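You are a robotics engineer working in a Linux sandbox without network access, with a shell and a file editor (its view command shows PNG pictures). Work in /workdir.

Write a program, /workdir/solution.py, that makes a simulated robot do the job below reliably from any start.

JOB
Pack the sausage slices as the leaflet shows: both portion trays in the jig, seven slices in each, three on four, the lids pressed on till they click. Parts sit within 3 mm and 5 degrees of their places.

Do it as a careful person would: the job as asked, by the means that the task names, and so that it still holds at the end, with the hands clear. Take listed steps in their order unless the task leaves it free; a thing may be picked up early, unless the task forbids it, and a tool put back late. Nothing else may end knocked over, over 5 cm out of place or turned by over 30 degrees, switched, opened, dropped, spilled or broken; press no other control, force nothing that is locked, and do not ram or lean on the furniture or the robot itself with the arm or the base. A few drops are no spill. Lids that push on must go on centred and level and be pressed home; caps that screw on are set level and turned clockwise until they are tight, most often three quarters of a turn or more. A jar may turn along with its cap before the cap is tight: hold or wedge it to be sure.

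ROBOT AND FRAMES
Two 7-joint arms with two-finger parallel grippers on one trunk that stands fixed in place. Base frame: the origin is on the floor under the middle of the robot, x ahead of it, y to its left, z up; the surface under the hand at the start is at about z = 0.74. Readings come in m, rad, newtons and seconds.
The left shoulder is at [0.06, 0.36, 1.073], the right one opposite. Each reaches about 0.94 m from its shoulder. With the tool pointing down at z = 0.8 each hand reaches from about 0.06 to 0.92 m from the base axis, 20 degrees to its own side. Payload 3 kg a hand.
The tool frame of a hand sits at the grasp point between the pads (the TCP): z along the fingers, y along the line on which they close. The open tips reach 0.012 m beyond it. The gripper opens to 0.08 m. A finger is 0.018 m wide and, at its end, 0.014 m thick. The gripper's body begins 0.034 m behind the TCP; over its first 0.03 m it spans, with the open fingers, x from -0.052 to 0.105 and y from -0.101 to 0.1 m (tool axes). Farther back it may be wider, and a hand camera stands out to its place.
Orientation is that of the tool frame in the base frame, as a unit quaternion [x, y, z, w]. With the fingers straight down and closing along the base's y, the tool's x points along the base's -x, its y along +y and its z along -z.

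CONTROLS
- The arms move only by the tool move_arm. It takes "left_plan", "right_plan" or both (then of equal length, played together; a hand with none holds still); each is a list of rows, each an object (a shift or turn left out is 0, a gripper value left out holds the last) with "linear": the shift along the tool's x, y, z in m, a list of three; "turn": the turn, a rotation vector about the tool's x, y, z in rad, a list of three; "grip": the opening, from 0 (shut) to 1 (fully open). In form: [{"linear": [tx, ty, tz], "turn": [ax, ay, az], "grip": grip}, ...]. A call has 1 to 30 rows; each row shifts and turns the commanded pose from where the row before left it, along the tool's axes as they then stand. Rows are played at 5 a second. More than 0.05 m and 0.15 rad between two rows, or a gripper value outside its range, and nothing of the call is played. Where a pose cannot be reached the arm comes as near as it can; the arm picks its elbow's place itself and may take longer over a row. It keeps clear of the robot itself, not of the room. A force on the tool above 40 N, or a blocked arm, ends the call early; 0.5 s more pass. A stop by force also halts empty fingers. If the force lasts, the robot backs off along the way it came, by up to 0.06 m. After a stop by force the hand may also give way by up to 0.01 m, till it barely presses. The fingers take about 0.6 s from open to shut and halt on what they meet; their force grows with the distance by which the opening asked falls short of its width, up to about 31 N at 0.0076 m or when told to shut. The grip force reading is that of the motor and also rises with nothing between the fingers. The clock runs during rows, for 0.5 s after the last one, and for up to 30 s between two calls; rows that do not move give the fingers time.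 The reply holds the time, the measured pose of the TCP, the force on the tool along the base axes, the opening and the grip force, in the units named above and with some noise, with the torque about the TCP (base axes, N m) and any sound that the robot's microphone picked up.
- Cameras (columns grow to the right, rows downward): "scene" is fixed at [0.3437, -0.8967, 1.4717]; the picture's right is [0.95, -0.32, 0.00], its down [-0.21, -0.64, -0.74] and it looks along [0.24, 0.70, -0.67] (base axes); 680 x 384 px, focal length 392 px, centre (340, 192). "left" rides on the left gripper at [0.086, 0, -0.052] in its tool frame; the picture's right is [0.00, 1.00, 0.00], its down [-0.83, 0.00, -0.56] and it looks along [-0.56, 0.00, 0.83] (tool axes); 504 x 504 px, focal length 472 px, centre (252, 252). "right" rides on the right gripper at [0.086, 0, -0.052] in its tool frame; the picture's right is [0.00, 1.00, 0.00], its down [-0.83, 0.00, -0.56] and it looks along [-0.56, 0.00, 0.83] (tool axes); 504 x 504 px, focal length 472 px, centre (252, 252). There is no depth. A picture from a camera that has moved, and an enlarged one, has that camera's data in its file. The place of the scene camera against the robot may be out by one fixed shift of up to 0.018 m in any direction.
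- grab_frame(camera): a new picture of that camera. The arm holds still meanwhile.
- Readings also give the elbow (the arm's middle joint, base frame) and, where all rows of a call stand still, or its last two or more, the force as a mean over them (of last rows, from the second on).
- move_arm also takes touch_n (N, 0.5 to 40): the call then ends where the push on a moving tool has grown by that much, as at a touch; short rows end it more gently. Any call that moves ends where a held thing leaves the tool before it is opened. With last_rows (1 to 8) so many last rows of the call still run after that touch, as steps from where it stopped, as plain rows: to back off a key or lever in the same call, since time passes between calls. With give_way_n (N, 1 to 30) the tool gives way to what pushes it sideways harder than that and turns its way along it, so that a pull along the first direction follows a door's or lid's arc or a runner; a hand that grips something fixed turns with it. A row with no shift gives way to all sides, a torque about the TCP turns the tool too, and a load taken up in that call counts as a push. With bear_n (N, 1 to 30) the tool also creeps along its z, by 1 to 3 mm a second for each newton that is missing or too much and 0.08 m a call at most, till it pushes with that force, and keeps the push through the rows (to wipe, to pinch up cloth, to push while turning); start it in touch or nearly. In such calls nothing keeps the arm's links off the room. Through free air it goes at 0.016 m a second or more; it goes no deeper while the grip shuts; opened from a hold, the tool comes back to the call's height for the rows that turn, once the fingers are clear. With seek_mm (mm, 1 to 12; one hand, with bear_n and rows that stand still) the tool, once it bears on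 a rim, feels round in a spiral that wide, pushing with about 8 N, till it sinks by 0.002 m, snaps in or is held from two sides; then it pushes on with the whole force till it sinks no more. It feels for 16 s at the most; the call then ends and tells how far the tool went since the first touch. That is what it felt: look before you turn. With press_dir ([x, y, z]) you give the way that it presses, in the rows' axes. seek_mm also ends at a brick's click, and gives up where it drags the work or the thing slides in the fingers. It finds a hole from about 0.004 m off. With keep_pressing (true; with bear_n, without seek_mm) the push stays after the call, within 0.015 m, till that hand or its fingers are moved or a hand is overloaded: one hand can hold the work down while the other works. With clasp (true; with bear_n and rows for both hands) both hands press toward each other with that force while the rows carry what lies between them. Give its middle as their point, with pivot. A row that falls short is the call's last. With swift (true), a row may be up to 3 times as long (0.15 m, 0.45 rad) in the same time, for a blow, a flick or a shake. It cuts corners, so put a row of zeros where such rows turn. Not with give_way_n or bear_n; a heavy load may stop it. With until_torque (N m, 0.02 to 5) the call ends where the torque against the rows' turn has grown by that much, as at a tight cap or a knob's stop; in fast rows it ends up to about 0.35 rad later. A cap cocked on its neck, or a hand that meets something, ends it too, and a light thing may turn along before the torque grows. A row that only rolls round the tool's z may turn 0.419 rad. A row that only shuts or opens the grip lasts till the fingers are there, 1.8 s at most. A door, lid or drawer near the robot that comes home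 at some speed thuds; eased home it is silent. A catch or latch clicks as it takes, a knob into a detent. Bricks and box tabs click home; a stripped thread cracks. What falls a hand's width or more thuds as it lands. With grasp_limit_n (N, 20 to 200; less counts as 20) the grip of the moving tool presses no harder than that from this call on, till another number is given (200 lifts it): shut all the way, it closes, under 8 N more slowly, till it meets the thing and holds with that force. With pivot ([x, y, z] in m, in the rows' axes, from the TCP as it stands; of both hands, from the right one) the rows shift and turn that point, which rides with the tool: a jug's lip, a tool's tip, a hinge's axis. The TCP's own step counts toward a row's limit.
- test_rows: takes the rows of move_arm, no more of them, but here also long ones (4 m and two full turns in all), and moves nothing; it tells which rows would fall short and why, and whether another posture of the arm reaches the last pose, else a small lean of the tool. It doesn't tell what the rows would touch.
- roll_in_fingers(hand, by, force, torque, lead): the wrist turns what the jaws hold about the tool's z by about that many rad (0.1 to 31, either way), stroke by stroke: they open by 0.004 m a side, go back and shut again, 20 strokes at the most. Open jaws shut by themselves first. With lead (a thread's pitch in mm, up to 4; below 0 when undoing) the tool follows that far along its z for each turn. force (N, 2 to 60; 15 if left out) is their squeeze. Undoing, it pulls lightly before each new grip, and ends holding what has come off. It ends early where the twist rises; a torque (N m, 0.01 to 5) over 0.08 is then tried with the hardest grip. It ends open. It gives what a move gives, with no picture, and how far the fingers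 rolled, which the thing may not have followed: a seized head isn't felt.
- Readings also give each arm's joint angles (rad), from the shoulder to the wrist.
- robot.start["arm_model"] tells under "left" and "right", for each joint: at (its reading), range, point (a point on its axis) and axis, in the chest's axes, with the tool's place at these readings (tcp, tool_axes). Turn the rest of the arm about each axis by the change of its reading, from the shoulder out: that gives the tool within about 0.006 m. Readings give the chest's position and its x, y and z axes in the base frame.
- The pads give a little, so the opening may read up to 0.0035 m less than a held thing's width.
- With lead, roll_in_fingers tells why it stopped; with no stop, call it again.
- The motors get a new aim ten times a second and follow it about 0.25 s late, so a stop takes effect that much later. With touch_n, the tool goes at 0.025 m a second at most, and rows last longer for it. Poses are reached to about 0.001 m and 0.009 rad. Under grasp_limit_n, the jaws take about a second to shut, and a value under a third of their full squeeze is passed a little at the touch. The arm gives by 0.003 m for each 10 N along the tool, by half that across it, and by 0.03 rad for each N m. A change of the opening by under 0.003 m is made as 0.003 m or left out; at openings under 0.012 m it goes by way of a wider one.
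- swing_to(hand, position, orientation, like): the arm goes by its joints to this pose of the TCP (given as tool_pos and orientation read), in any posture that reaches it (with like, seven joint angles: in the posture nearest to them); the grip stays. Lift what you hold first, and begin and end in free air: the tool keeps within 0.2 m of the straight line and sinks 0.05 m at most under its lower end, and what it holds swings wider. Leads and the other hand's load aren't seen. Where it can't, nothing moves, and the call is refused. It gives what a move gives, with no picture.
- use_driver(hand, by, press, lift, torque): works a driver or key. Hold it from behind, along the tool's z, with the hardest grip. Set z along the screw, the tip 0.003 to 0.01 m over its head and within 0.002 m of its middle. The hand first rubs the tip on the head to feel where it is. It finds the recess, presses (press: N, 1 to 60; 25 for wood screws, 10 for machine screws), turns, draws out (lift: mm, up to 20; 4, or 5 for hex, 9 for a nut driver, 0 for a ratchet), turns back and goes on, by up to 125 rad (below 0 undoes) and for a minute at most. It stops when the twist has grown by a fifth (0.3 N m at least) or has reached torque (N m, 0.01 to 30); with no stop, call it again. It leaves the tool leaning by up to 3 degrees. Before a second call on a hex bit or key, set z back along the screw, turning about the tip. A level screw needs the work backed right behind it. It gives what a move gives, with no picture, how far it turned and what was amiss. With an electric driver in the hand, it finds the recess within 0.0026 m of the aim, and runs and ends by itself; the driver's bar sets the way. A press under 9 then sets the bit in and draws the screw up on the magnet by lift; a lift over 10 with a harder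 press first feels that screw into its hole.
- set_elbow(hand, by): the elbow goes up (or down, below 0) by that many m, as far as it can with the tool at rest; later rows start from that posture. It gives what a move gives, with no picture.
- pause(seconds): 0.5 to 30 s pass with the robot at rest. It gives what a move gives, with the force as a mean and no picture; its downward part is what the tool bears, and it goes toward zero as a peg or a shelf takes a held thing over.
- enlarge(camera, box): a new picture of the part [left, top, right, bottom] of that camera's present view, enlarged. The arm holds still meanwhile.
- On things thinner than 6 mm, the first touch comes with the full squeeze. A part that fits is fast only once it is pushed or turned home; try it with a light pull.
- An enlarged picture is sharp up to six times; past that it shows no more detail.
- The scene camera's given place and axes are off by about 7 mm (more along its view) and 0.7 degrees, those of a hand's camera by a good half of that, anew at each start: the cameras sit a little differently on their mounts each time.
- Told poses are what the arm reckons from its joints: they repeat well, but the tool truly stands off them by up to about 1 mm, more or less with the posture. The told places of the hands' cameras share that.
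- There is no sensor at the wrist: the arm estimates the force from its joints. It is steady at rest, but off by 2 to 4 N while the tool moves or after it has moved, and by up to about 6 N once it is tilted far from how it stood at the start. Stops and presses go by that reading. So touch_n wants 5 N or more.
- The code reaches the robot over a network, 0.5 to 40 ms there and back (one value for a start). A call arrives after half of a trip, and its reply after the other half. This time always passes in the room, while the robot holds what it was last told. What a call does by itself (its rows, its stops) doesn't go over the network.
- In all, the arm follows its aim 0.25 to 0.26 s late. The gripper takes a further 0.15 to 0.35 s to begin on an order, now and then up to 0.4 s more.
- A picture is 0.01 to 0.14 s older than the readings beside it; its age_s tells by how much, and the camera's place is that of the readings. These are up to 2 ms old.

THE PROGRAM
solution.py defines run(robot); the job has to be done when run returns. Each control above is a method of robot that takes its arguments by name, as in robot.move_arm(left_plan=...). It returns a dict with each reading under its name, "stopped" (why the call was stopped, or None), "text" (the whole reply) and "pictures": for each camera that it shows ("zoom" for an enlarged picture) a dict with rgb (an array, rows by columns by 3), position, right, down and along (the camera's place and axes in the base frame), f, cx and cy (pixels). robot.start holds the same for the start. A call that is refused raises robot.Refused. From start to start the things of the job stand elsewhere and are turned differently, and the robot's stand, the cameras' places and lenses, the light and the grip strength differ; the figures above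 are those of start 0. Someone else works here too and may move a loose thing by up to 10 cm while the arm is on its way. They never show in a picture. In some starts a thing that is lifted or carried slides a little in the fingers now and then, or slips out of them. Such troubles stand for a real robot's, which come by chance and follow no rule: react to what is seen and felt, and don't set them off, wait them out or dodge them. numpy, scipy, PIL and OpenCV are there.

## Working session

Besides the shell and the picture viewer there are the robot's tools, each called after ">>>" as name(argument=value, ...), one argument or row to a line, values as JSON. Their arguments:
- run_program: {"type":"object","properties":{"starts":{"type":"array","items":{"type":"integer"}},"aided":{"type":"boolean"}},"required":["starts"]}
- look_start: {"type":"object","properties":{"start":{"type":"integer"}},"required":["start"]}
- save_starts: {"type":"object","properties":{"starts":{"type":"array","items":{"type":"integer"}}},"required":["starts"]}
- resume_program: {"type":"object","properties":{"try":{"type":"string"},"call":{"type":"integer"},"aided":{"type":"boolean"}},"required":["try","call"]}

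Start 0 reads:
time_s: 0.0
left_tool_pos: [0.5729, 0.1785, 1.0661]
left_orientation: [0.0, 1.0, 0.0, 0.0]
left_contact_force: [0.0, 0.0, 0.0]
left_moment: [0.0, 0.0, 0.0]
left_gripper_width: 0.0801
left_finger_force: 0.0
left_joint angles: [0.244, -0.005, 0.096, 2.087, 0.0, 1.058, 0.34]
left_elbow: [0.136, 0.3329, 1.3891]
right_tool_pos: [0.6484, -0.214, 1.0576]
right_orientation: [0.001, 1.0, 0.0, 0.0]
right_contact_force: [0.0, 0.0, 0.0]
right_moment: [0.0, 0.0, 0.0]
right_gripper_width: 0.0801
right_finger_force: 0.0
right_joint angles: [0.169, 0.185, 0.079, 1.866, -0.016, 1.091, 0.255]
right_elbow: [0.1961, -0.3298, 1.368]
chest position: [0.0, -0.0001, 1.0731]
chest axes: [[1.0, 0.0004, 0.0], [-0.0004, 1.0, 0.0], [0.0, 0.0, 1.0]]
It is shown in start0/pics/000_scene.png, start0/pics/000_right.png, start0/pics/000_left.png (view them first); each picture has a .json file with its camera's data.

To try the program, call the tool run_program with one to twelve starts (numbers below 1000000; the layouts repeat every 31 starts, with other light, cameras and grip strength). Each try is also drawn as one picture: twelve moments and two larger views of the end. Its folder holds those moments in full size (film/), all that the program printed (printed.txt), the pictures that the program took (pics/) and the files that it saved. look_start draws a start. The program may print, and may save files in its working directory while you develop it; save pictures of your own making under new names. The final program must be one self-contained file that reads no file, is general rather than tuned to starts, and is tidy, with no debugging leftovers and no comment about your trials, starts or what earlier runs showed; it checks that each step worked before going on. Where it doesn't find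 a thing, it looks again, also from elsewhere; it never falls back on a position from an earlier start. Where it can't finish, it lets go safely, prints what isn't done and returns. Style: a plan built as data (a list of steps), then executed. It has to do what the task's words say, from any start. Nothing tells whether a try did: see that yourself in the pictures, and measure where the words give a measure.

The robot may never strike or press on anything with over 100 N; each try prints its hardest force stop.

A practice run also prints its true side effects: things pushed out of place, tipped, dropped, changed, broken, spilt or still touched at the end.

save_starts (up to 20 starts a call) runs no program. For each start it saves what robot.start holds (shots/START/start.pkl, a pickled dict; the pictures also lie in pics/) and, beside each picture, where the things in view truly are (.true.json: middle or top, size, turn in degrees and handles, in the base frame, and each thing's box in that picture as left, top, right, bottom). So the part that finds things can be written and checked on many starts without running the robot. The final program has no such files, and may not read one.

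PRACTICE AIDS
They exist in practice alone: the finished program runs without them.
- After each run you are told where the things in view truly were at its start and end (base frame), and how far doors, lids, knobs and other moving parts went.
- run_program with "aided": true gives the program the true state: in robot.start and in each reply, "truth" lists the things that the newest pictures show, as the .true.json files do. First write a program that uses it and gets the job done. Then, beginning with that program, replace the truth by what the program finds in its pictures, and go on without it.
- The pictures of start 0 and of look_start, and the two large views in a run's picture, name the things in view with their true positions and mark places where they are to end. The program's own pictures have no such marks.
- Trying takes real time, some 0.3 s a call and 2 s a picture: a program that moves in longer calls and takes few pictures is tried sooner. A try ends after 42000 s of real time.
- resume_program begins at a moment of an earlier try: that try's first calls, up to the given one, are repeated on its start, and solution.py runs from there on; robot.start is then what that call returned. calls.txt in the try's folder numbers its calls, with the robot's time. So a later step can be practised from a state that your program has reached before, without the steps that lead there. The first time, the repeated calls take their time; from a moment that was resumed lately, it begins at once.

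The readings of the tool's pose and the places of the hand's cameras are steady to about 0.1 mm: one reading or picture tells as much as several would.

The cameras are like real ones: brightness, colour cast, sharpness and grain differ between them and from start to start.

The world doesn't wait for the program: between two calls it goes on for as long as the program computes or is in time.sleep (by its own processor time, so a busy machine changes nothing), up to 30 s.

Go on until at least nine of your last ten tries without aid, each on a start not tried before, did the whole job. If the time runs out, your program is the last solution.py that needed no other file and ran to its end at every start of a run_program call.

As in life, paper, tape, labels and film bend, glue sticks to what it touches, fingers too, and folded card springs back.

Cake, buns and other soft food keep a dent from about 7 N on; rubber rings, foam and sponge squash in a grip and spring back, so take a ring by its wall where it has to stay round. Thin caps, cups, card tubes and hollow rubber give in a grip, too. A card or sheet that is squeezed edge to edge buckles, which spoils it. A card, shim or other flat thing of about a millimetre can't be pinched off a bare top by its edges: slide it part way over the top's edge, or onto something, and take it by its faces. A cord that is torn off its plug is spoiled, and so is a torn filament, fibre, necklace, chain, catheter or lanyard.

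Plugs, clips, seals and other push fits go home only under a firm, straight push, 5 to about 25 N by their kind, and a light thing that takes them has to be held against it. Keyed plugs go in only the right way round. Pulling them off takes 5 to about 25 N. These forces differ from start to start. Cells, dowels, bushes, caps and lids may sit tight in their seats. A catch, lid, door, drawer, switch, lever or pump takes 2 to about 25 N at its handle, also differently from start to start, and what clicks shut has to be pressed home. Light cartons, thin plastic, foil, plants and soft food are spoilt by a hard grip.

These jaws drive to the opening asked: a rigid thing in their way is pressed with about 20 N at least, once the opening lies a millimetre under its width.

```bash
cd /workdir; ls -laR . | head -50; for f in start0/pics/*.json; do echo $f; cat $f; echo; done
```

```text
.:
total 16
drwxr-xr-x  4 agent agent 4096 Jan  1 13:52 .
drwxr-xr-x 22 root  root  4096 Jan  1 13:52 ..
drwxr-xr-x  2 agent agent 4096 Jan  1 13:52 pics
drwxr-xr-x  3 agent agent 4096 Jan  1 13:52 start0

./pics:
total 8
drwxr-xr-x 2 agent agent 4096 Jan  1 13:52 .
drwxr-xr-x 4 agent agent 4096 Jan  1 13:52 ..

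./start0:
total 12
drwxr-xr-x 3 agent agent 4096 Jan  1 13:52 .
drwxr-xr-x 4 agent agent 4096 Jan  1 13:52 ..
drwxr-xr-x 2 agent agent 4096 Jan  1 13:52 pics

./start0/pics:
total 1144
drwxr-xr-x 2 agent agent   4096 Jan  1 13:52 .
drwxr-xr-x 3 agent agent   4096 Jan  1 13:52 ..
-rw-r--r-- 1 agent agent    196 Jan  1  1970 000_left.json
-rw-r--r-- 1 agent agent 395902 Jan  1  1970 000_left.png
-rw-r--r-- 1 agent agent    194 Jan  1  1970 000_right.json
-rw-r--r-- 1 agent agent 348688 Jan  1  1970 000_right.png
-rw-r--r-- 1 agent agent    199 Jan  1  1970 000_scene.json
-rw-r--r-- 1 agent agent 400674 Jan  1  1970 000_scene.png
start0/pics/000_left.json
{"position": [0.4859, 0.1781, 1.1183], "right": [-0.0009, 1.0, -0.0003], "down": [0.8268, 0.0009, 0.5624], "along": [0.5624, 0.0002, -0.8269], "f": 471.8, "cx": 252.0, "cy": 252.0, "age_s": 0.042}
start0/pics/000_right.json
{"position": [0.562, -0.2139, 1.1088], "right": [0.001, 1.0, 0.0003], "down": [0.8268, -0.001, 0.5625], "along": [0.5625, -0.0003, -0.8268], "f": 471.8, "cx": 252.0, "cy": 252.0, "age_s": 0.051}
start0/pics/000_scene.json
{"position": [0.3437, -0.8967, 1.4717], "right": [0.9475, -0.3196, 0.0], "down": [-0.2148, -0.6369, -0.7404], "along": [0.2366, 0.7016, -0.6722], "f": 392.0, "cx": 340.0, "cy": 192.0, "age_s": 0.027}
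```

View /workdir/start0/pics/000_scene.png

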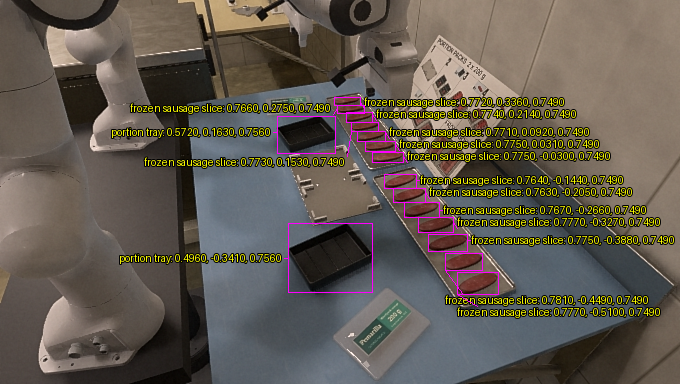

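View /workdir/start0/pics/000_right.png

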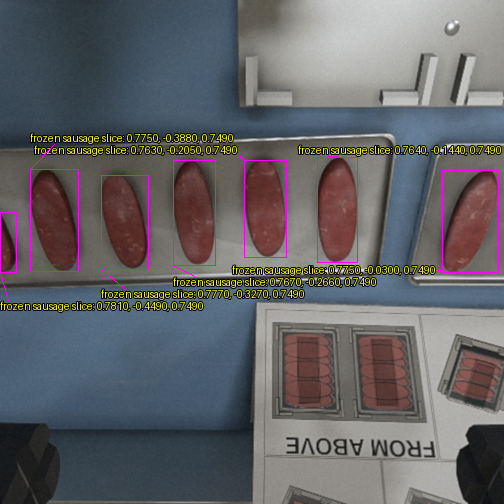

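View /workdir/start0/pics/000_left.png

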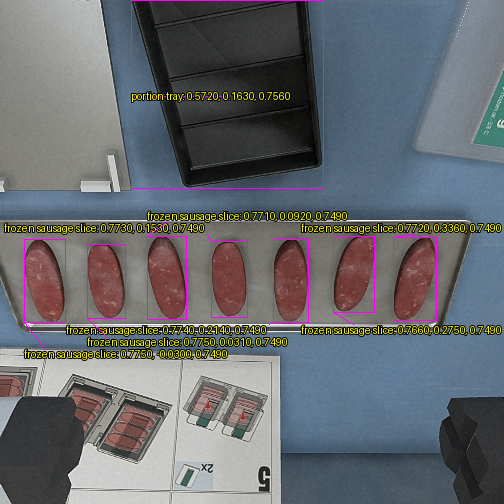

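>>> save_starts(
  starts=[0,1,2,3,4,5,6,7,8,9,10,11,12,13,14,15,16,17,18,19],
)

```text
shots/0: start.pkl, pics/000_scene.true.json, pics/000_right.true.json, pics/000_left.true.json
shots/1: start.pkl, pics/000_scene.true.json, pics/000_right.true.json, pics/000_left.true.json
shots/2: start.pkl, pics/000_scene.true.json, pics/000_right.true.json, pics/000_left.true.json
shots/3: start.pkl, pics/000_scene.true.json, pics/000_right.true.json, pics/000_left.true.json
shots/4: start.pkl, pics/000_scene.true.json, pics/000_right.true.json, pics/000_left.true.json
shots/5: start.pkl, pics/000_scene.true.json, pics/000_right.true.json, pics/000_left.true.json
shots/6: start.pkl, pics/000_scene.true.json, pics/000_right.true.json, pics/000_left.true.json
shots/7: start.pkl, pics/000_scene.true.json, pics/000_right.true.json, pics/000_left.true.json
shots/8: start.pkl, pics/000_scene.true.json, pics/000_right.true.json, pics/000_left.true.json
shots/9: start.pkl, pics/000_scene.true.json, pics/000_right.true.json, pics/000_left.true.json
shots/10: start.pkl, pics/000_scene.true.json, pics/000_right.true.json, pics/000_left.true.json
shots/11: start.pkl, pics/000_scene.true.json, pics/000_right.true.json, pics/000_left.true.json
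shots/12: start.pkl, pics/000_scene.true.json, pics/000_right.true.json, pics/000_left.true.json
shots/13: start.pkl, pics/000_scene.true.json, pics/000_right.true.json, pics/000_left.true.json
shots/14: start.pkl, pics/000_scene.true.json, pics/000_right.true.json, pics/000_left.true.json
shots/15: start.pkl, pics/000_scene.true.json, pics/000_right.true.json, pics/000_left.true.json
shots/16: start.pkl, pics/000_scene.true.json, pics/000_right.true.json, pics/000_left.true.json
shots/17: start.pkl, pics/000_scene.true.json, pics/000_right.true.json, pics/000_left.true.json
shots/18: start.pkl, pics/000_scene.true.json, pics/000_right.true.json, pics/000_left.true.json
shots/19: start.pkl, pics/000_scene.true.json, pics/000_right.true.json, pics/000_left.true.json
```

>>> look_start(
  start=1,
)

```text
time_s: 0.0
left_tool_pos: [0.5691, 0.1274, 1.0825]
left_orientation: [-0.001, 1.0, 0.0, -0.001]
left_contact_force: [0.0, 0.0, 0.0]
left_moment: [0.0, 0.0, 0.0]
left_gripper_width: 0.0801
left_finger_force: 0.0
left_joint angles: [0.323, 0.03, 0.106, 2.004, -0.002, 1.11, 0.433]
left_elbow: [0.1439, 0.323, 1.386]
right_tool_pos: [0.5828, -0.3219, 1.0855]
right_orientation: [-0.001, 1.0, 0.0, 0.0]
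right_contact_force: [0.0, 0.0, 0.0]
right_moment: [0.0, 0.0, 0.0]
right_gripper_width: 0.0801
right_finger_force: 0.1
right_joint angles: [0.035, -0.08, 0.037, 2.126, 0.003, 1.096, 0.07]
right_elbow: [0.1171, -0.3549, 1.395]
chest position: [-0.0, -0.0, 1.0731]
chest axes: [[1.0, 0.0004, 0.0], [-0.0004, 1.0, 0.0], [0.0, 0.0, 1.0]]
pictures: runs/002_start1/pics/000_scene.png, runs/002_start1/pics/000_right.png, runs/002_start1/pics/000_left.png
```

```bash
cd /workdir; ls shots/0 shots/0/pics; cat shots/0/pics/000_scene.true.json; echo; python3 -c "
import pickle
d=pickle.load(open('shots/0/start.pkl','rb'))
for k,v in d.items():
    if k!='pictures': print(k,':',v)
print({k:list(v.keys()) for k,v in d['pictures'].items()})
"; nproc; free -g; python3 -V; pip list 2>/dev/null
```

```text
shots/0:
pics
start.pkl

shots/0/pics:
000_left.json
000_left.png
000_left.true.json
000_right.json
000_right.png
000_right.true.json
000_scene.json
000_scene.png
000_scene.true.json
{"time_s": 0.0, "things": [{"name": "portion tray", "centre": [0.572, 0.163, 0.756], "size": [0.114, 0.16, 0.032], "yaw": -80.0, "tilt": 0, "foot_top_z": [0.74, 0.772], "box": [277, 116, 335, 153]}, {"name": "frozen sausage slice", "centre": [0.772, 0.336, 0.749], "size": [0.096, 0.034, 0.01], "yaw": -2.0, "tilt": 0, "foot_top_z": [0.744, 0.754], "box": [334, 97, 360, 105]}, {"name": "frozen sausage slice", "centre": [0.766, 0.275, 0.749], "size": [0.096, 0.034, 0.01], "yaw": 176.0, "tilt": 0, "foot_top_z": [0.744, 0.754], "box": [337, 105, 364, 113]}, {"name": "frozen sausage slice", "centre": [0.774, 0.214, 0.749], "size": [0.096, 0.034, 0.01], "yaw": 3.0, "tilt": 0, "foot_top_z": [0.744, 0.754], "box": [346, 112, 372, 122]}, {"name": "frozen sausage slice", "centre": [0.773, 0.153, 0.749], "size": [0.096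, 0.034, 0.01], "yaw": -178.0, "tilt": 0, "foot_top_z": [0.744, 0.754], "box": [351, 122, 378, 131]}, {"name": "frozen sausage slice", "centre": [0.771, 0.092, 0.749], "size": [0.096, 0.034, 0.01], "yaw": 4.0, "tilt": 0, "foot_top_z": [0.744, 0.754], "box": [357, 131, 385, 141]}, {"name": "frozen sausage slice", "centre": [0.775, 0.031, 0.749], "size": [0.096, 0.034, 0.01], "yaw": 176.0, "tilt": 0, "foot_top_z": [0.744, 0.754], "box": [365, 141, 395, 151]}, {"name": "frozen sausage slice", "centre": [0.775, -0.03, 0.749], "size": [0.096, 0.034, 0.01], "yaw": -4.0, "tilt": 0, "foot_top_z": [0.744, 0.754], "box": [372, 152, 403, 162]}, {"name": "portion tray", "centre": [0.496, -0.341, 0.756], "size": [0.114, 0.16, 0.032], "yaw": -78.0, "tilt": 0, "foot_top_z": [0.74, 0.772], "box": [288, 223, 372, 292]}, {"name": "frozen sausage slice", "centre": [0.764, -0.144, 0.749], "size": [0.096, 0.034, 0.01], "yaw": 6.0, "tilt": 0, "foot_top_z": [0.744, 0.754], "box": [384, 174, 416, 188]}, {"name": "frozen sausage slice", "centre": [0.763, -0.205, 0.749], "size": [0.096, 0.034, 0.01], "yaw": -174.0, "tilt": 0, "foot_top_z": [0.744, 0.754], "box": [393, 188, 425, 202]}, {"name": "frozen sausage slice", "centre": [0.767, -0.266, 0.749], "size": [0.096, 0.034, 0.01], "yaw": 2.0, "tilt": 0, "foot_top_z": [0.744, 0.754], "box": [404, 202, 439, 217]}, {"name": "frozen sausage slice", "centre": [0.777, -0.327, 0.749], "size": [0.096, 0.034, 0.01], "yaw": -178.0, "tilt": 0, "foot_top_z": [0.744, 0.754], "box": [418, 217, 453, 232]}, {"name": "frozen sausage slice", "centre": [0.775, -0.388, 0.749], "size": [0.096, 0.034, 0.01], "yaw": -1.0, "tilt": 0, "foot_top_z": [0.744, 0.754], "box": [428, 234, 467, 251]}, {"name": "frozen sausage slice", "centre": [0.781, -0.449, 0.749], "size": [0.096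, 0.034, 0.01], "yaw": -177.0, "tilt": 0, "foot_top_z": [0.744, 0.754], "box": [445, 253, 482, 270]}, {"name": "frozen sausage slice", "centre": [0.777, -0.51, 0.749], "size": [0.096, 0.034, 0.01], "yaw": 5.0, "tilt": 0, "foot_top_z": [0.744, 0.754], "box": [457, 272, 498, 294]}]}
stopped : None
text : time_s: 0.0
left_tool_pos: [0.5729, 0.1785, 1.0661]
left_orientation: [0.0, 1.0, 0.0, 0.0]
left_contact_force: [0.0, 0.0, 0.0]
left_moment: [0.0, 0.0, 0.0]
left_gripper_width: 0.0801
left_finger_force: 0.0
left_joint angles: [0.244, -0.005, 0.096, 2.087, 0.0, 1.058, 0.34]
left_elbow: [0.136, 0.3329, 1.3891]
right_tool_pos: [0.6484, -0.214, 1.0576]
right_orientation: [0.001, 1.0, 0.0, 0.0]
right_contact_force: [0.0, 0.0, 0.0]
right_moment: [0.0, 0.0, 0.0]
right_gripper_width: 0.0801
right_finger_force: 0.0
right_joint angles: [0.169, 0.185, 0.079, 1.866, -0.016, 1.091, 0.255]
right_elbow: [0.1961, -0.3298, 1.368]
chest position: [0.0, -0.0001, 1.0731]
chest axes: [[1.0, 0.0004, 0.0], [-0.0004, 1.0, 0.0], [0.0, 0.0, 1.0]]
time_s : 0.0
left_tool_pos : [0.5729, 0.1785, 1.0661]
left_orientation : [0.0, 1.0, 0.0, 0.0]
left_contact_force : [0.0, 0.0, 0.0]
left_moment : [0.0, 0.0, 0.0]
left_gripper_width : 0.0801
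left_finger_force : 0.0
left_joint angles : [0.244, -0.005, 0.096, 2.087, 0.0, 1.058, 0.34]
left_elbow : [0.136, 0.3329, 1.3891]
right_tool_pos : [0.6484, -0.214, 1.0576]
right_orientation : [0.001, 1.0, 0.0, 0.0]
right_contact_force : [0.0, 0.0, 0.0]
right_moment : [0.0, 0.0, 0.0]
right_gripper_width : 0.0801
right_finger_force : 0.0
right_joint angles : [0.169, 0.185, 0.079, 1.866, -0.016, 1.091, 0.255]
right_elbow : [0.1961, -0.3298, 1.368]
chest position : [0.0, -0.0001, 1.0731]
chest axes : [[1.0, 0.0004, 0.0], [-0.0004, 1.0, 0.0], [0.0, 0.0, 1.0]]
arm_model : {'left': {'at': [0.24504, -0.00489, 0.09547, 2.08759, 0.00052, 1.05854, 0.34069], 'range': [[-2.86234, 2.86234], [-1.72788, 1.72788], [-2.86234, 2.86234], [0.10472, 3.03687], [-2.86234, 2.86234], [-0.57596, 3.12414], [-3.64774, 2.07694]], 'point': [[0.06, 0.36, 0.0], [0.06, 0.36, 0.0], [0.0585, 0.3604, 0.316], [0.1363, 0.3328, 0.3164], [0.4899, 0.2076, 0.2002], [0.4899, 0.2076, 0.2002], [0.5729, 0.1782, 0.0932]], 'axis': [[0.0, 0.0, -1.0], [0.2426, 0.9701, 0.0], [0.0048, -0.0012, -1.0], [0.334, 0.9426, 0.0005], [-0.8218, 0.2909, 0.4899], [0.3337, 0.9427, 0.0], [-0.0003, 0.0001, 1.0]], 'slides': [False, False, False, False, False, False, False], 'tcp': [0.5729, 0.1782, -0.0068], 'tool_axes': [[-1.0, -0.0004, -0.0003], [-0.0004, 1.0, -0.0001], [0.0003, -0.0001, -1.0]]}, 'right': {'at': [0.16877, 0.1857, 0.07871, 1.86488, -0.01641, 1.09101, 0.25517], 'range': [[-2.86234, 2.86234], [-1.72788, 1.72788], [-2.86234, 2.86234], [0.10472, 3.03687], [-2.86234, 2.86234], [-0.57596, 3.12414], [-3.64774, 2.07694]], 'point': [[0.06, -0.36, 0.0], [0.06, -0.36, 0.0], [0.1175, -0.3502, 0.3106], [0.1961, -0.3302, 0.2954], [0.5631, -0.2365, 0.1915], [0.5631, -0.2365, 0.1915], [0.6484, -0.2144, 0.0846]], 'axis': [[0.0, 0.0, 1.0],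 [-0.1679, 0.9858, 0.0], [0.182, 0.031, 0.9828], [-0.2436, 0.9698, 0.0145], [0.859, 0.2227, -0.4611], [-0.251, 0.968, 0.0], [0.0006, 0.0001, -1.0]], 'slides': [False, False, False, False, False, False, False], 'tcp': [0.6484, -0.2144, -0.0154], 'tool_axes': [[-1.0, 0.0015, -0.0006], [0.0015, 1.0, 0.0001], [0.0006, 0.0001, -1.0]]}}
{'scene': ['position', 'right', 'down', 'along', 'f', 'cx', 'cy', 'age_s', 'rgb'], 'right': ['position', 'right', 'down', 'along', 'f', 'cx', 'cy', 'age_s', 'rgb'], 'left': ['position', 'right', 'down', 'along', 'f', 'cx', 'cy', 'age_s', 'rgb']}
2
               total        used        free      shared  buff/cache   available
Mem:               3           0           3           0           0           3
Swap:              0           0           0
Python 3.13.15
```

View /workdir/runs/002_start1/pics/000_scene.png

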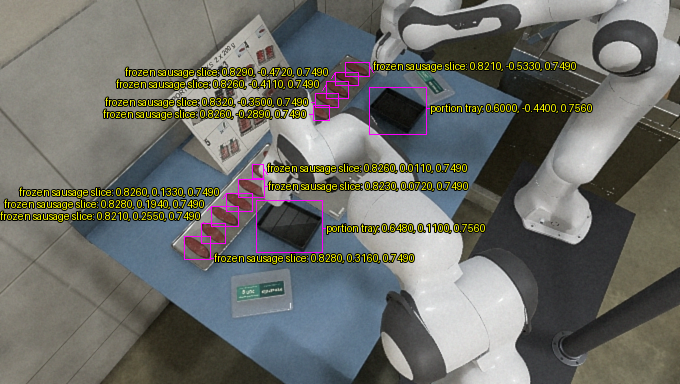

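```bash
cd /workdir; mkdir -p tmp; cat > tmp/mont.py <<'E'
import pickle, numpy as np, cv2
from PIL import Image
ims=[]
for s in range(20):
    d=pickle.load(open(f'shots/{s}/start.pkl','rb'))
    p=d['pictures']
    print(s, np.round(p['scene']['position'],2), p['scene']['f'], p['scene']['rgb'].shape, p['left']['f'], p['right']['f'], d['left_tool_pos'], d['right_tool_pos'], d['chest position'])
    im=p['scene']['rgb'].copy(); cv2.putText(im,str(s),(10,30),0,1,(255,255,0),2)
    ims.append(im)
for k in range(2):
    a=ims[k*9:k*9+9]
    Image.fromarray(np.vstack([np.hstack(a[i*3:i*3+3]) for i in range(3)])).save(f'tmp/m{k}.png')
E
python3 tmp/mont.py; python3 -c "import numpy,scipy,cv2,PIL;print(numpy.__version__,scipy.__version__,cv2.__version__,PIL.__version__)"
```

```text
0 [ 0.34 -0.9   1.47] 392.0 (384, 680, 3) 471.8 471.8 [0.5729, 0.1785, 1.0661] [0.6484, -0.214, 1.0576] [0.0, -0.0001, 1.0731]
1 [0.18 0.56 2.02] 477.2 (384, 680, 3) 471.8 471.8 [0.5691, 0.1274, 1.0825] [0.5828, -0.3219, 1.0855] [-0.0, -0.0, 1.0731]
2 [0.48 0.77 1.42] 365.5 (384, 680, 3) 471.8 471.8 [0.5887, 0.1663, 1.0311] [0.5853, -0.2817, 1.0173] [0.0, -0.0001, 1.073]
3 [-0.14 -1.35  2.03] 527.5 (384, 680, 3) 471.8 471.8 [0.6543, 0.2277, 1.0738] [0.584, -0.281, 1.066] [-0.0002, 0.0, 1.073]
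4 [ 0.1  -1.45  1.93] 527.5 (384, 680, 3) 471.8 471.8 [0.5224, 0.1772, 1.0058] [0.5683, -0.2387, 1.0207] [-0.0, 0.0, 1.0729]
5 [0.13 0.73 1.44] 379.1 (384, 680, 3) 471.8 471.8 [0.5125, 0.2092, 1.0812] [0.6259, -0.2813, 0.9873] [-0.0001, 0.0001, 1.073]
6 [ 0.29 -1.15  1.75] 525.1 (384, 680, 3) 471.8 471.8 [0.5644, 0.2095, 1.0141] [0.5454, -0.2982, 1.0275] [0.0001, -0.0001, 1.0728]
7 [ 0.33 -0.8   1.66] 377.1 (384, 680, 3) 471.8 471.8 [0.5513, 0.1385, 1.0022] [0.341, -0.6716, 1.002] [0.0, -0.0001, 1.0728]
8 [-0.04 -1.16  1.67] 527.5 (384, 680, 3) 471.8 471.8 [0.4835, 0.1743, 0.9869] [0.6146, -0.326, 1.0771] [0.0001, -0.0, 1.0729]
9 [ 0.3  -0.84  1.61] 397.3 (384, 680, 3) 471.8 471.8 [0.564, 0.1716, 1.0327] [0.3452, -0.6682, 1.0048] [-0.0, 0.0001, 1.0732]
10 [0.08 0.91 2.24] 527.5 (384, 680, 3) 471.8 471.8 [0.5135, 0.1354, 1.0295] [0.5431, -0.3407, 1.0553] [-0.0001, -0.0, 1.0731]
11 [ 0.36 -1.04  1.82] 518.4 (384, 680, 3) 471.8 471.8 [0.5564, 0.1874, 1.0806] [0.5777, -0.2769, 1.0695] [-0.0, -0.0, 1.073]
12 [ 0.22 -1.15  1.57] 527.5 (384, 680, 3) 471.8 471.8 [0.5216, 0.2206, 0.998] [0.5144, -0.222, 1.0088] [0.0001, 0.0002, 1.0731]
13 [0.4  0.68 1.41] 375.7 (384, 680, 3) 471.8 471.8 [0.5429, 0.1211, 1.0566] [0.5419, -0.352, 1.0123] [0.0001, 0.0, 1.073]
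14 [ 0.22 -1.09  1.68] 527.5 (384, 680, 3) 471.8 471.8 [0.3425, 0.6705, 1.0391] [0.5531, -0.1542, 0.995] [-0.0001, 0.0, 1.0729]
15 [-0.14 -1.01  1.57] 527.5 (384, 680, 3) 471.8 471.8 [0.5737, 0.1807, 1.0723] [0.486, -0.1966, 1.0774] [0.0001, 0.0001, 1.073]
16 [ 0.26 -0.81  1.62] 391.8 (384, 680, 3) 471.8 471.8 [0.5107, 0.2208, 0.9806] [0.345, -0.6682, 0.9905] [0.0002, -0.0, 1.073]
17 [-0.17 -1.39  1.87] 527.5 (384, 680, 3) 471.8 471.8 [0.5487, 0.25, 1.0424] [0.5355, -0.2681, 1.0303] [-0.0001, 0.0001, 1.0729]
18 [ 0.13 -1.18  1.68] 527.5 (384, 680, 3) 471.8 471.8 [0.5586, 0.2108, 1.0075] [0.5137, -0.2851, 1.0847] [-0.0, -0.0, 1.0728]
19 [ 0.35 -0.25  1.92] 473.6 (384, 680, 3) 471.8 471.8 [0.5277, 0.1452, 1.0677] [0.6343, -0.2759, 0.9793] [0.0001, -0.0, 1.0729]
2.3.5 1.16.1 4.12.0 12.3.0
```

View /workdir/tmp/m0.png

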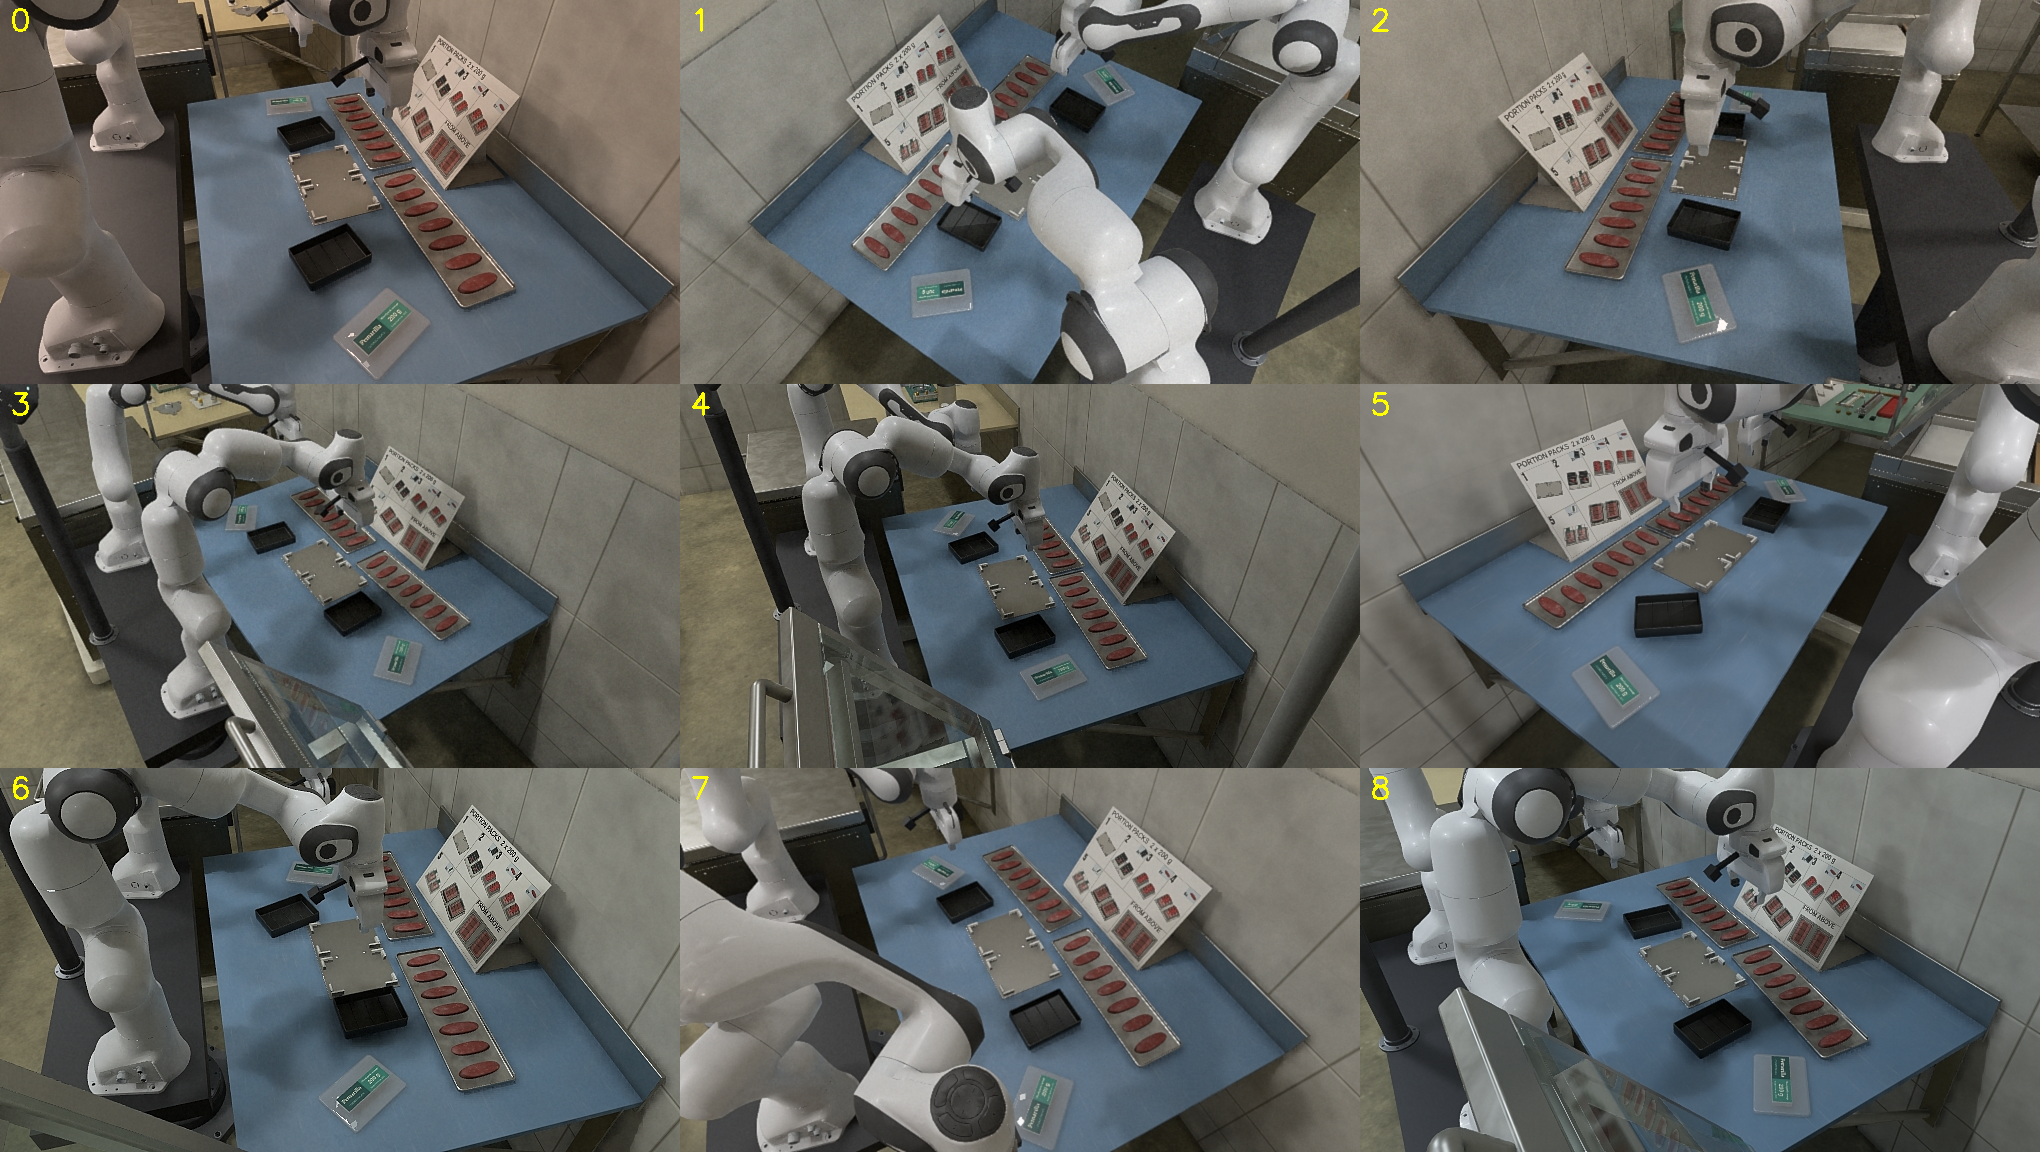

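View /workdir/tmp/m1.png

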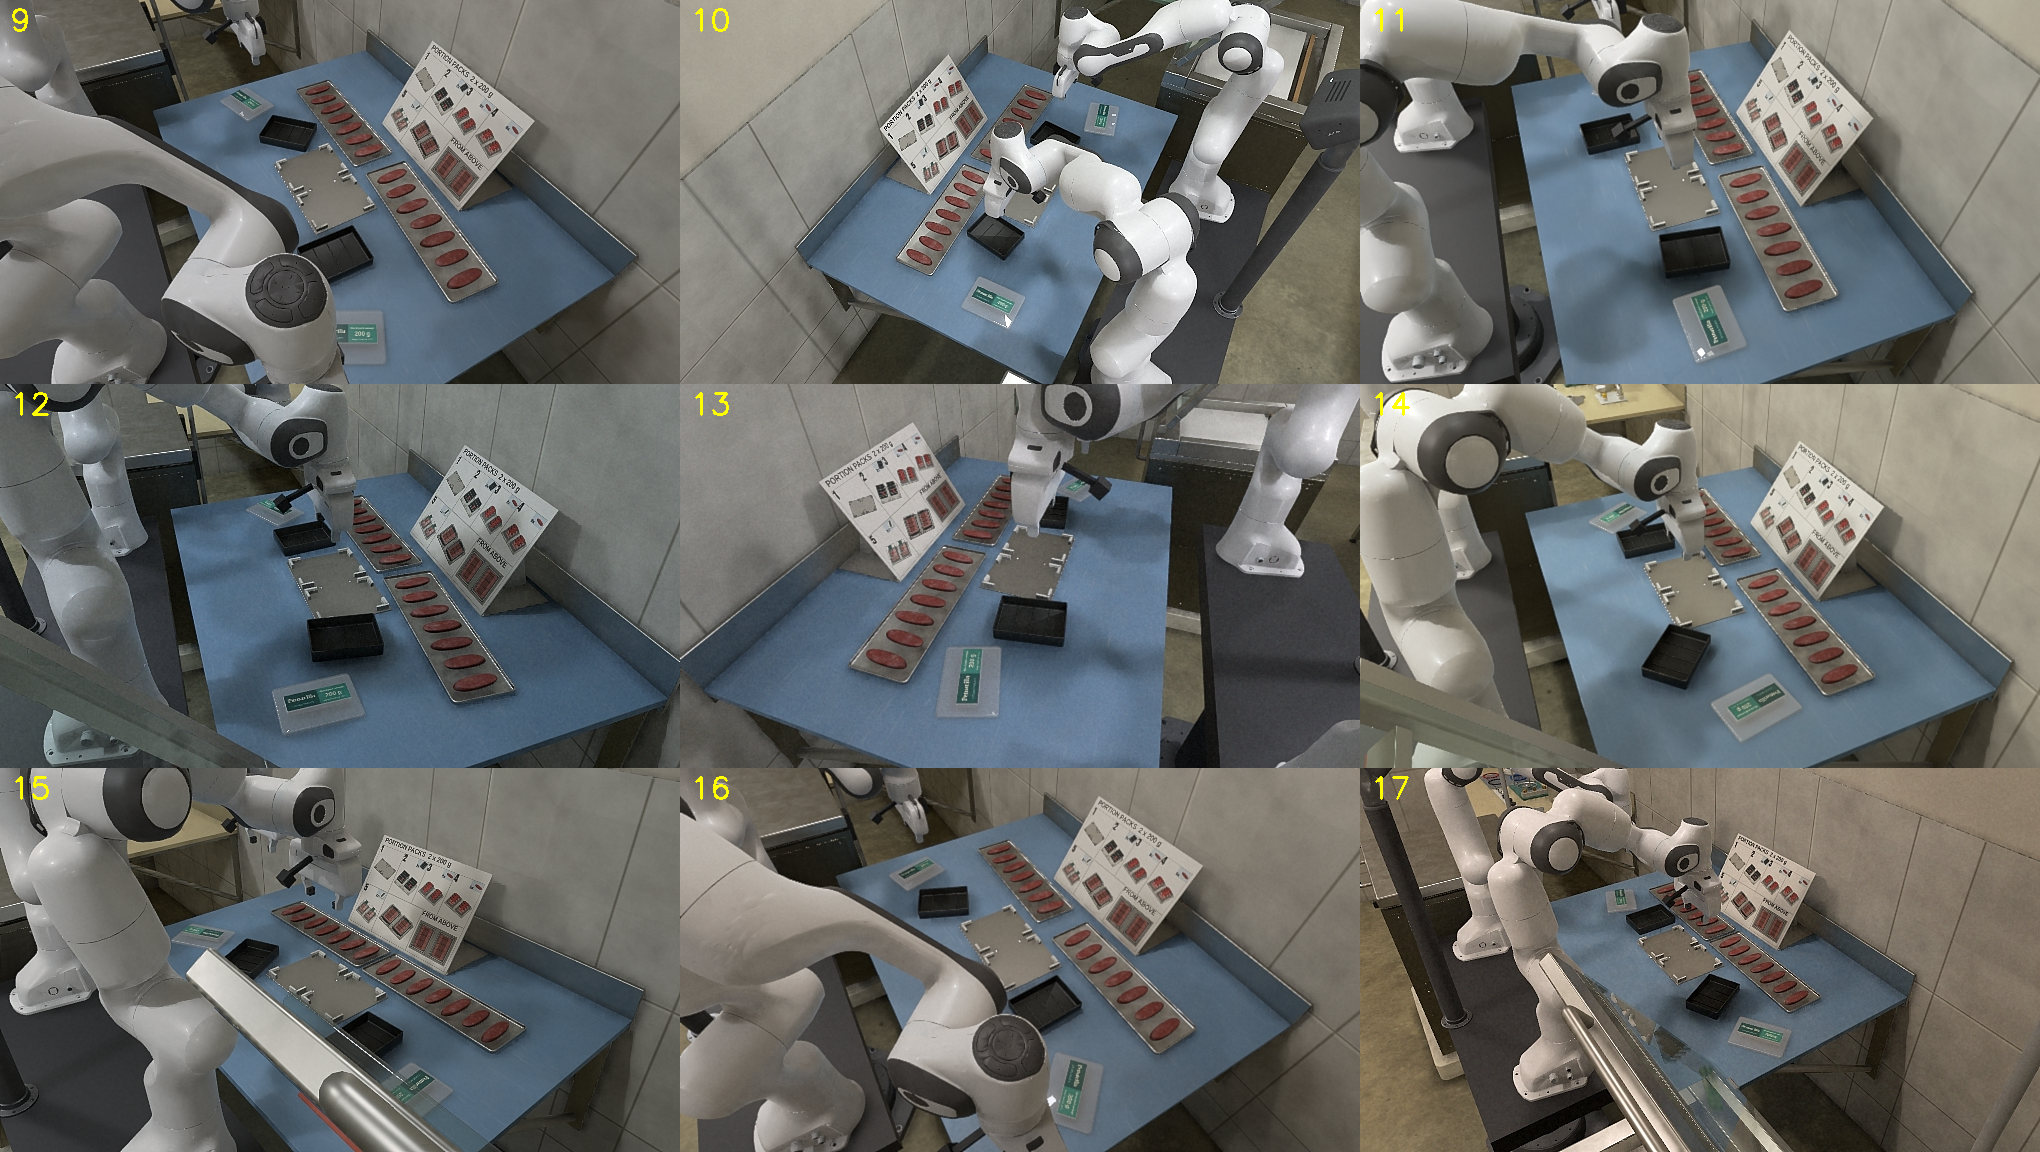

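```bash
cd /workdir; cat > lib0.py <<'E'
import numpy as np
from scipy.spatial.transform import Rotation as Rot
from PIL import Image
DOWN=np.array([[-1.,0,0],[0,1,0],[0,0,-1]])
def Rz(a): return Rot.from_euler('z',a).as_matrix()
def Ry(a): return Rot.from_euler('y',a).as_matrix()
def Rx(a): return Rot.from_euler('x',a).as_matrix()
class B:
    def __init__(s,robot):
        s.r=robot; s.last=robot.start
    def pose(s,h):
        return np.array(s.last[h+'_tool_pos']), Rot.from_quat(s.last[h+'_orientation']).as_matrix()
    def rows(s,h,p,R,step=0.04,ast=0.12,grip=None):
        p0,R0=s.pose(h)
        rv=Rot.from_matrix(R0.T@R).as_rotvec()
        n=int(max(1,np.ceil(np.linalg.norm(p-p0)/step),np.ceil(np.linalg.norm(rv)/ast)))
        out=[];Rc=R0
        for i in range(n):
            row={'linear':list(map(float,Rc.T@(p-p0)/n)),'turn':list(map(float,rv/n))}
            if grip is not None: row['grip']=grip
            out.append(row); Rc=Rc@Rot.from_rotvec(rv/n).as_matrix()
        return out
    def go(s,h,p,R,step=0.04,ast=0.12,grip=None,**k):
        p=np.array(p,float)
        rows=s.rows(h,p,R,step,ast,grip)
        for i in range(0,len(rows),30):
            s.last=s.r.move_arm(**{h+'_plan':rows[i:i+30]},**k)
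            if s.last['stopped']: break
        q,Q=s.pose(h)
        print('go',h,np.round(p,4),'err',np.round((q-p)*1000,1),np.round(Rot.from_matrix(Q@R.T).as_rotvec(),3),'F',s.last[h+'_contact_force'],'w',s.last[h+'_gripper_width'],s.last['stopped'],'t',s.last['time_s'])
        return s.last
E
cat lib0.py > solution.py; cat >> solution.py <<'E'
def run(robot):
    b=B(robot)
    r=b.go('left',[0.45,0.45,1.05],DOWN)
    print(r['text']); print(r.keys(), r['pictures'].keys())
    # leaflet
    b.go('right',[0.68,-0.09,1.03],Ry(-0.45)@DOWN)
    r=robot.grab_frame(camera='right'); print(r['text'])
    for box in ([0,0,504,504],[0,100,252,352],[252,100,504,352],[0,252,252,504],[252,252,504,504],[126,126,378,378]):
        r=robot.enlarge(camera='right',box=box); print(r['text'], {k:v for k,v in r['pictures']['zoom'].items() if k!='rgb'}, r['pictures']['zoom']['rgb'].shape)
    b.go('right',[0.58,-0.09,1.0],Ry(0.6)@DOWN)
    r=robot.grab_frame(camera='right')
    b.go('right',[0.50,-0.09,0.95],DOWN)
    r=robot.grab_frame(camera='right')
    b.go('right',[0.50,-0.34,0.92],Ry(0.6)@DOWN)
    r=robot.grab_frame(camera='right')
    b.go('right',[0.50,-0.54,0.92],Ry(0.6)@DOWN)
    r=robot.grab_frame(camera='right')
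    b.go('right',[0.45,-0.54,0.83],DOWN)
    r=robot.grab_frame(camera='right')
    r=robot.grab_frame(camera='scene')
E
```

```text
(no output)
```

>>> run_program(
  starts=[0],
  aided=true,
)

```text
start 0: the program ran to its end; ended at 14 s after 20 calls; force stops 0; side effects: none; picture: runs/003_start0/film.png
truly, at the start (base frame, m): portion tray middle [0.572, 0.163, 0.756], turned -80.0 degrees; frozen sausage slice middle [0.772, 0.336, 0.749], turned -2.0 degrees; frozen sausage slice middle [0.766, 0.275, 0.749], turned 176.0 degrees; frozen sausage slice middle [0.774, 0.214, 0.749], turned 3.0 degrees; frozen sausage slice middle [0.773, 0.153, 0.749], turned -178.0 degrees; frozen sausage slice middle [0.771, 0.092, 0.749], turned 4.0 degrees; frozen sausage slice middle [0.775, 0.031, 0.749], turned 176.0 degrees; frozen sausage slice middle [0.775, -0.03, 0.749], turned -4.0 degrees; portion tray middle [0.496, -0.341, 0.756], turned -78.0 degrees; frozen sausage slice middle [0.764, -0.144, 0.749], turned 6.0 degrees; frozen sausage slice middle [0.763, -0.205, 0.749], turned -174.0 degrees; frozen sausage slice middle [0.767, -0.266, 0.749], turned 2.0 degrees; frozen sausage slice middle [0.777, -0.327, 0.749], turned -178.0 degrees; frozen sausage slice middle [0.775, -0.388, 0.749], turned -1.0 degrees; frozen sausage slice middle [0.781, -0.449, 0.749], turned -177.0 degrees; frozen sausage slice middle [0.777, -0.51, 0.749], turned 5.0 degrees
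truly, at the end (base frame, m): portion tray middle [0.572, 0.163, 0.756], turned -80.0 degrees; frozen sausage slice middle [0.772, 0.336, 0.749], turned -2.0 degrees; frozen sausage slice middle [0.766, 0.275, 0.749], turned 176.0 degrees; frozen sausage slice middle [0.774, 0.214, 0.749], turned 3.0 degrees; frozen sausage slice middle [0.773, 0.153, 0.749], turned -178.0 degrees; frozen sausage slice middle [0.771, 0.092, 0.749], turned 4.0 degrees; frozen sausage slice middle [0.775, 0.031, 0.749], turned 176.0 degrees; frozen sausage slice middle [0.775, -0.03, 0.749], turned -4.0 degrees; portion tray middle [0.496, -0.341, 0.756], turned -78.0 degrees; frozen sausage slice middle [0.764, -0.144, 0.749], turned 6.0 degrees; frozen sausage slice middle [0.763, -0.205, 0.749], turned -174.0 degrees; frozen sausage slice middle [0.767, -0.266, 0.749], turned 2.0 degrees; frozen sausage slice middle [0.777, -0.327, 0.749], turned -178.0 degrees; frozen sausage slice middle [0.775, -0.388, 0.749], turned -1.0 degrees; frozen sausage slice middle [0.781, -0.449, 0.749], turned -177.0 degrees; frozen sausage slice middle [0.777, -0.51, 0.749], turned 5.0 degrees
position', 'chest axes', 'truth', 'pictures']) dict_keys([])
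go right [ 0.68 -0.09  1.03] err [ 0.5 -0.7  0.2] [-0.001  0.002 -0.004] F [-2.8, -1.1, 1.2] w 0.0801 None t 4.2
taken
1.00 times; it has an f, cx and cy of its own {'position': array([ 0.5798, -0.0895,  1.0388]), 'right': array([ 0.0038,  1.    , -0.    ]), 'down': array([ 0.5029, -0.0019,  0.8644]), 'along': array([ 0.8644, -0.0033, -0.5029]), 'f': 471.8, 'cx': 252.0, 'cy': 252.0, 'age_s': 0.036} (504, 504, 3)
2.00 times; it has an f, cx and cy of its own {'position': array([ 0.5798, -0.0893,  1.0387]), 'right': array([3.2e-03, 1.0e+00, 2.0e-04]), 'down': array([ 0.5028, -0.0018,  0.8644]), 'along': array([ 0.8644, -0.0026, -0.5029]), 'f': 943.6, 'cx': 504.0, 'cy': 304.0, 'age_s': 0.043} (504, 504, 3)
2.00 times; it has an f, cx and cy of its own {'position': array([ 0.5795, -0.0893,  1.0385]), 'right': array([3.1e-03, 1.0e+00, 5.0e-04]), 'down': array([ 0.5027, -0.0019,  0.8644]), 'along': array([ 0.8644, -0.0024, -0.5027]), 'f': 943.6, 'cx': 0.0, 'cy': 304.0, 'age_s': 0.05} (504, 504, 3)
2.00 times; it has an f, cx and cy of its own {'position': array([ 0.5795, -0.0894,  1.0385]), 'right': array([3.e-03, 1.e+00, 6.e-04]), 'down': array([ 0.5026, -0.002 ,  0.8645]), 'along': array([ 0.8645, -0.0023, -0.5026]), 'f': 943.6, 'cx': 504.0, 'cy': 0.0, 'age_s': 0.046} (504, 504, 3)
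2.00 times; it has an f, cx and cy of its own {'position': array([ 0.5795, -0.0896,  1.0385]), 'right': array([3.e-03, 1.e+00, 7.e-04]), 'down': array([ 0.5026, -0.0021,  0.8645]), 'along': array([ 0.8645, -0.0022, -0.5026]), 'f': 943.6, 'cx': 0.0, 'cy': 0.0, 'age_s': 0.03} (504, 504, 3)
2.00 times; it has an f, cx and cy of its own {'position': array([ 0.5795, -0.0897,  1.0385]), 'right': array([3.e-03, 1.e+00, 8.e-04]), 'down': array([ 0.5025, -0.0022,  0.8646]), 'along': array([ 0.8645, -0.0022, -0.5025]), 'f': 943.6, 'cx': 252.0, 'cy': 252.0, 'age_s': 0.037} (504, 504, 3)
go right [ 0.58 -0.09  1.  ] err [ 0.2  0.6 -0.3] [ 0.006 -0.003  0.005] F [-0.3, 0.0, -0.2] w 0.0801 None t 7.0
go right [ 0.5  -0.09  0.95] err [-0.4 -0.8 -0.7] [-0.004 -0.002 -0.004] F [-1.2, 0.6, 1.4] w 0.0801 None t 8.6
go right [ 0.5  -0.34  0.92] err [1.2 0.4 1.6] [0.004 0.003 0.007] F [-1.5, 0.8, -0.3] w 0.0801 None t 10.6
go right [ 0.5  -0.54  0.92] err [-0.6 -0.3  0.7] [-0.008  0.001  0.002] F [-0.3, 1.1, -0.2] w 0.0801 None t 12.4
go right [ 0.45 -0.54  0.83] err [0.2 0.2 0.6] [ 0.006 -0.008 -0.008] F [-2.3, 1.1, 1.3] w 0.0801 None t 14.2
```

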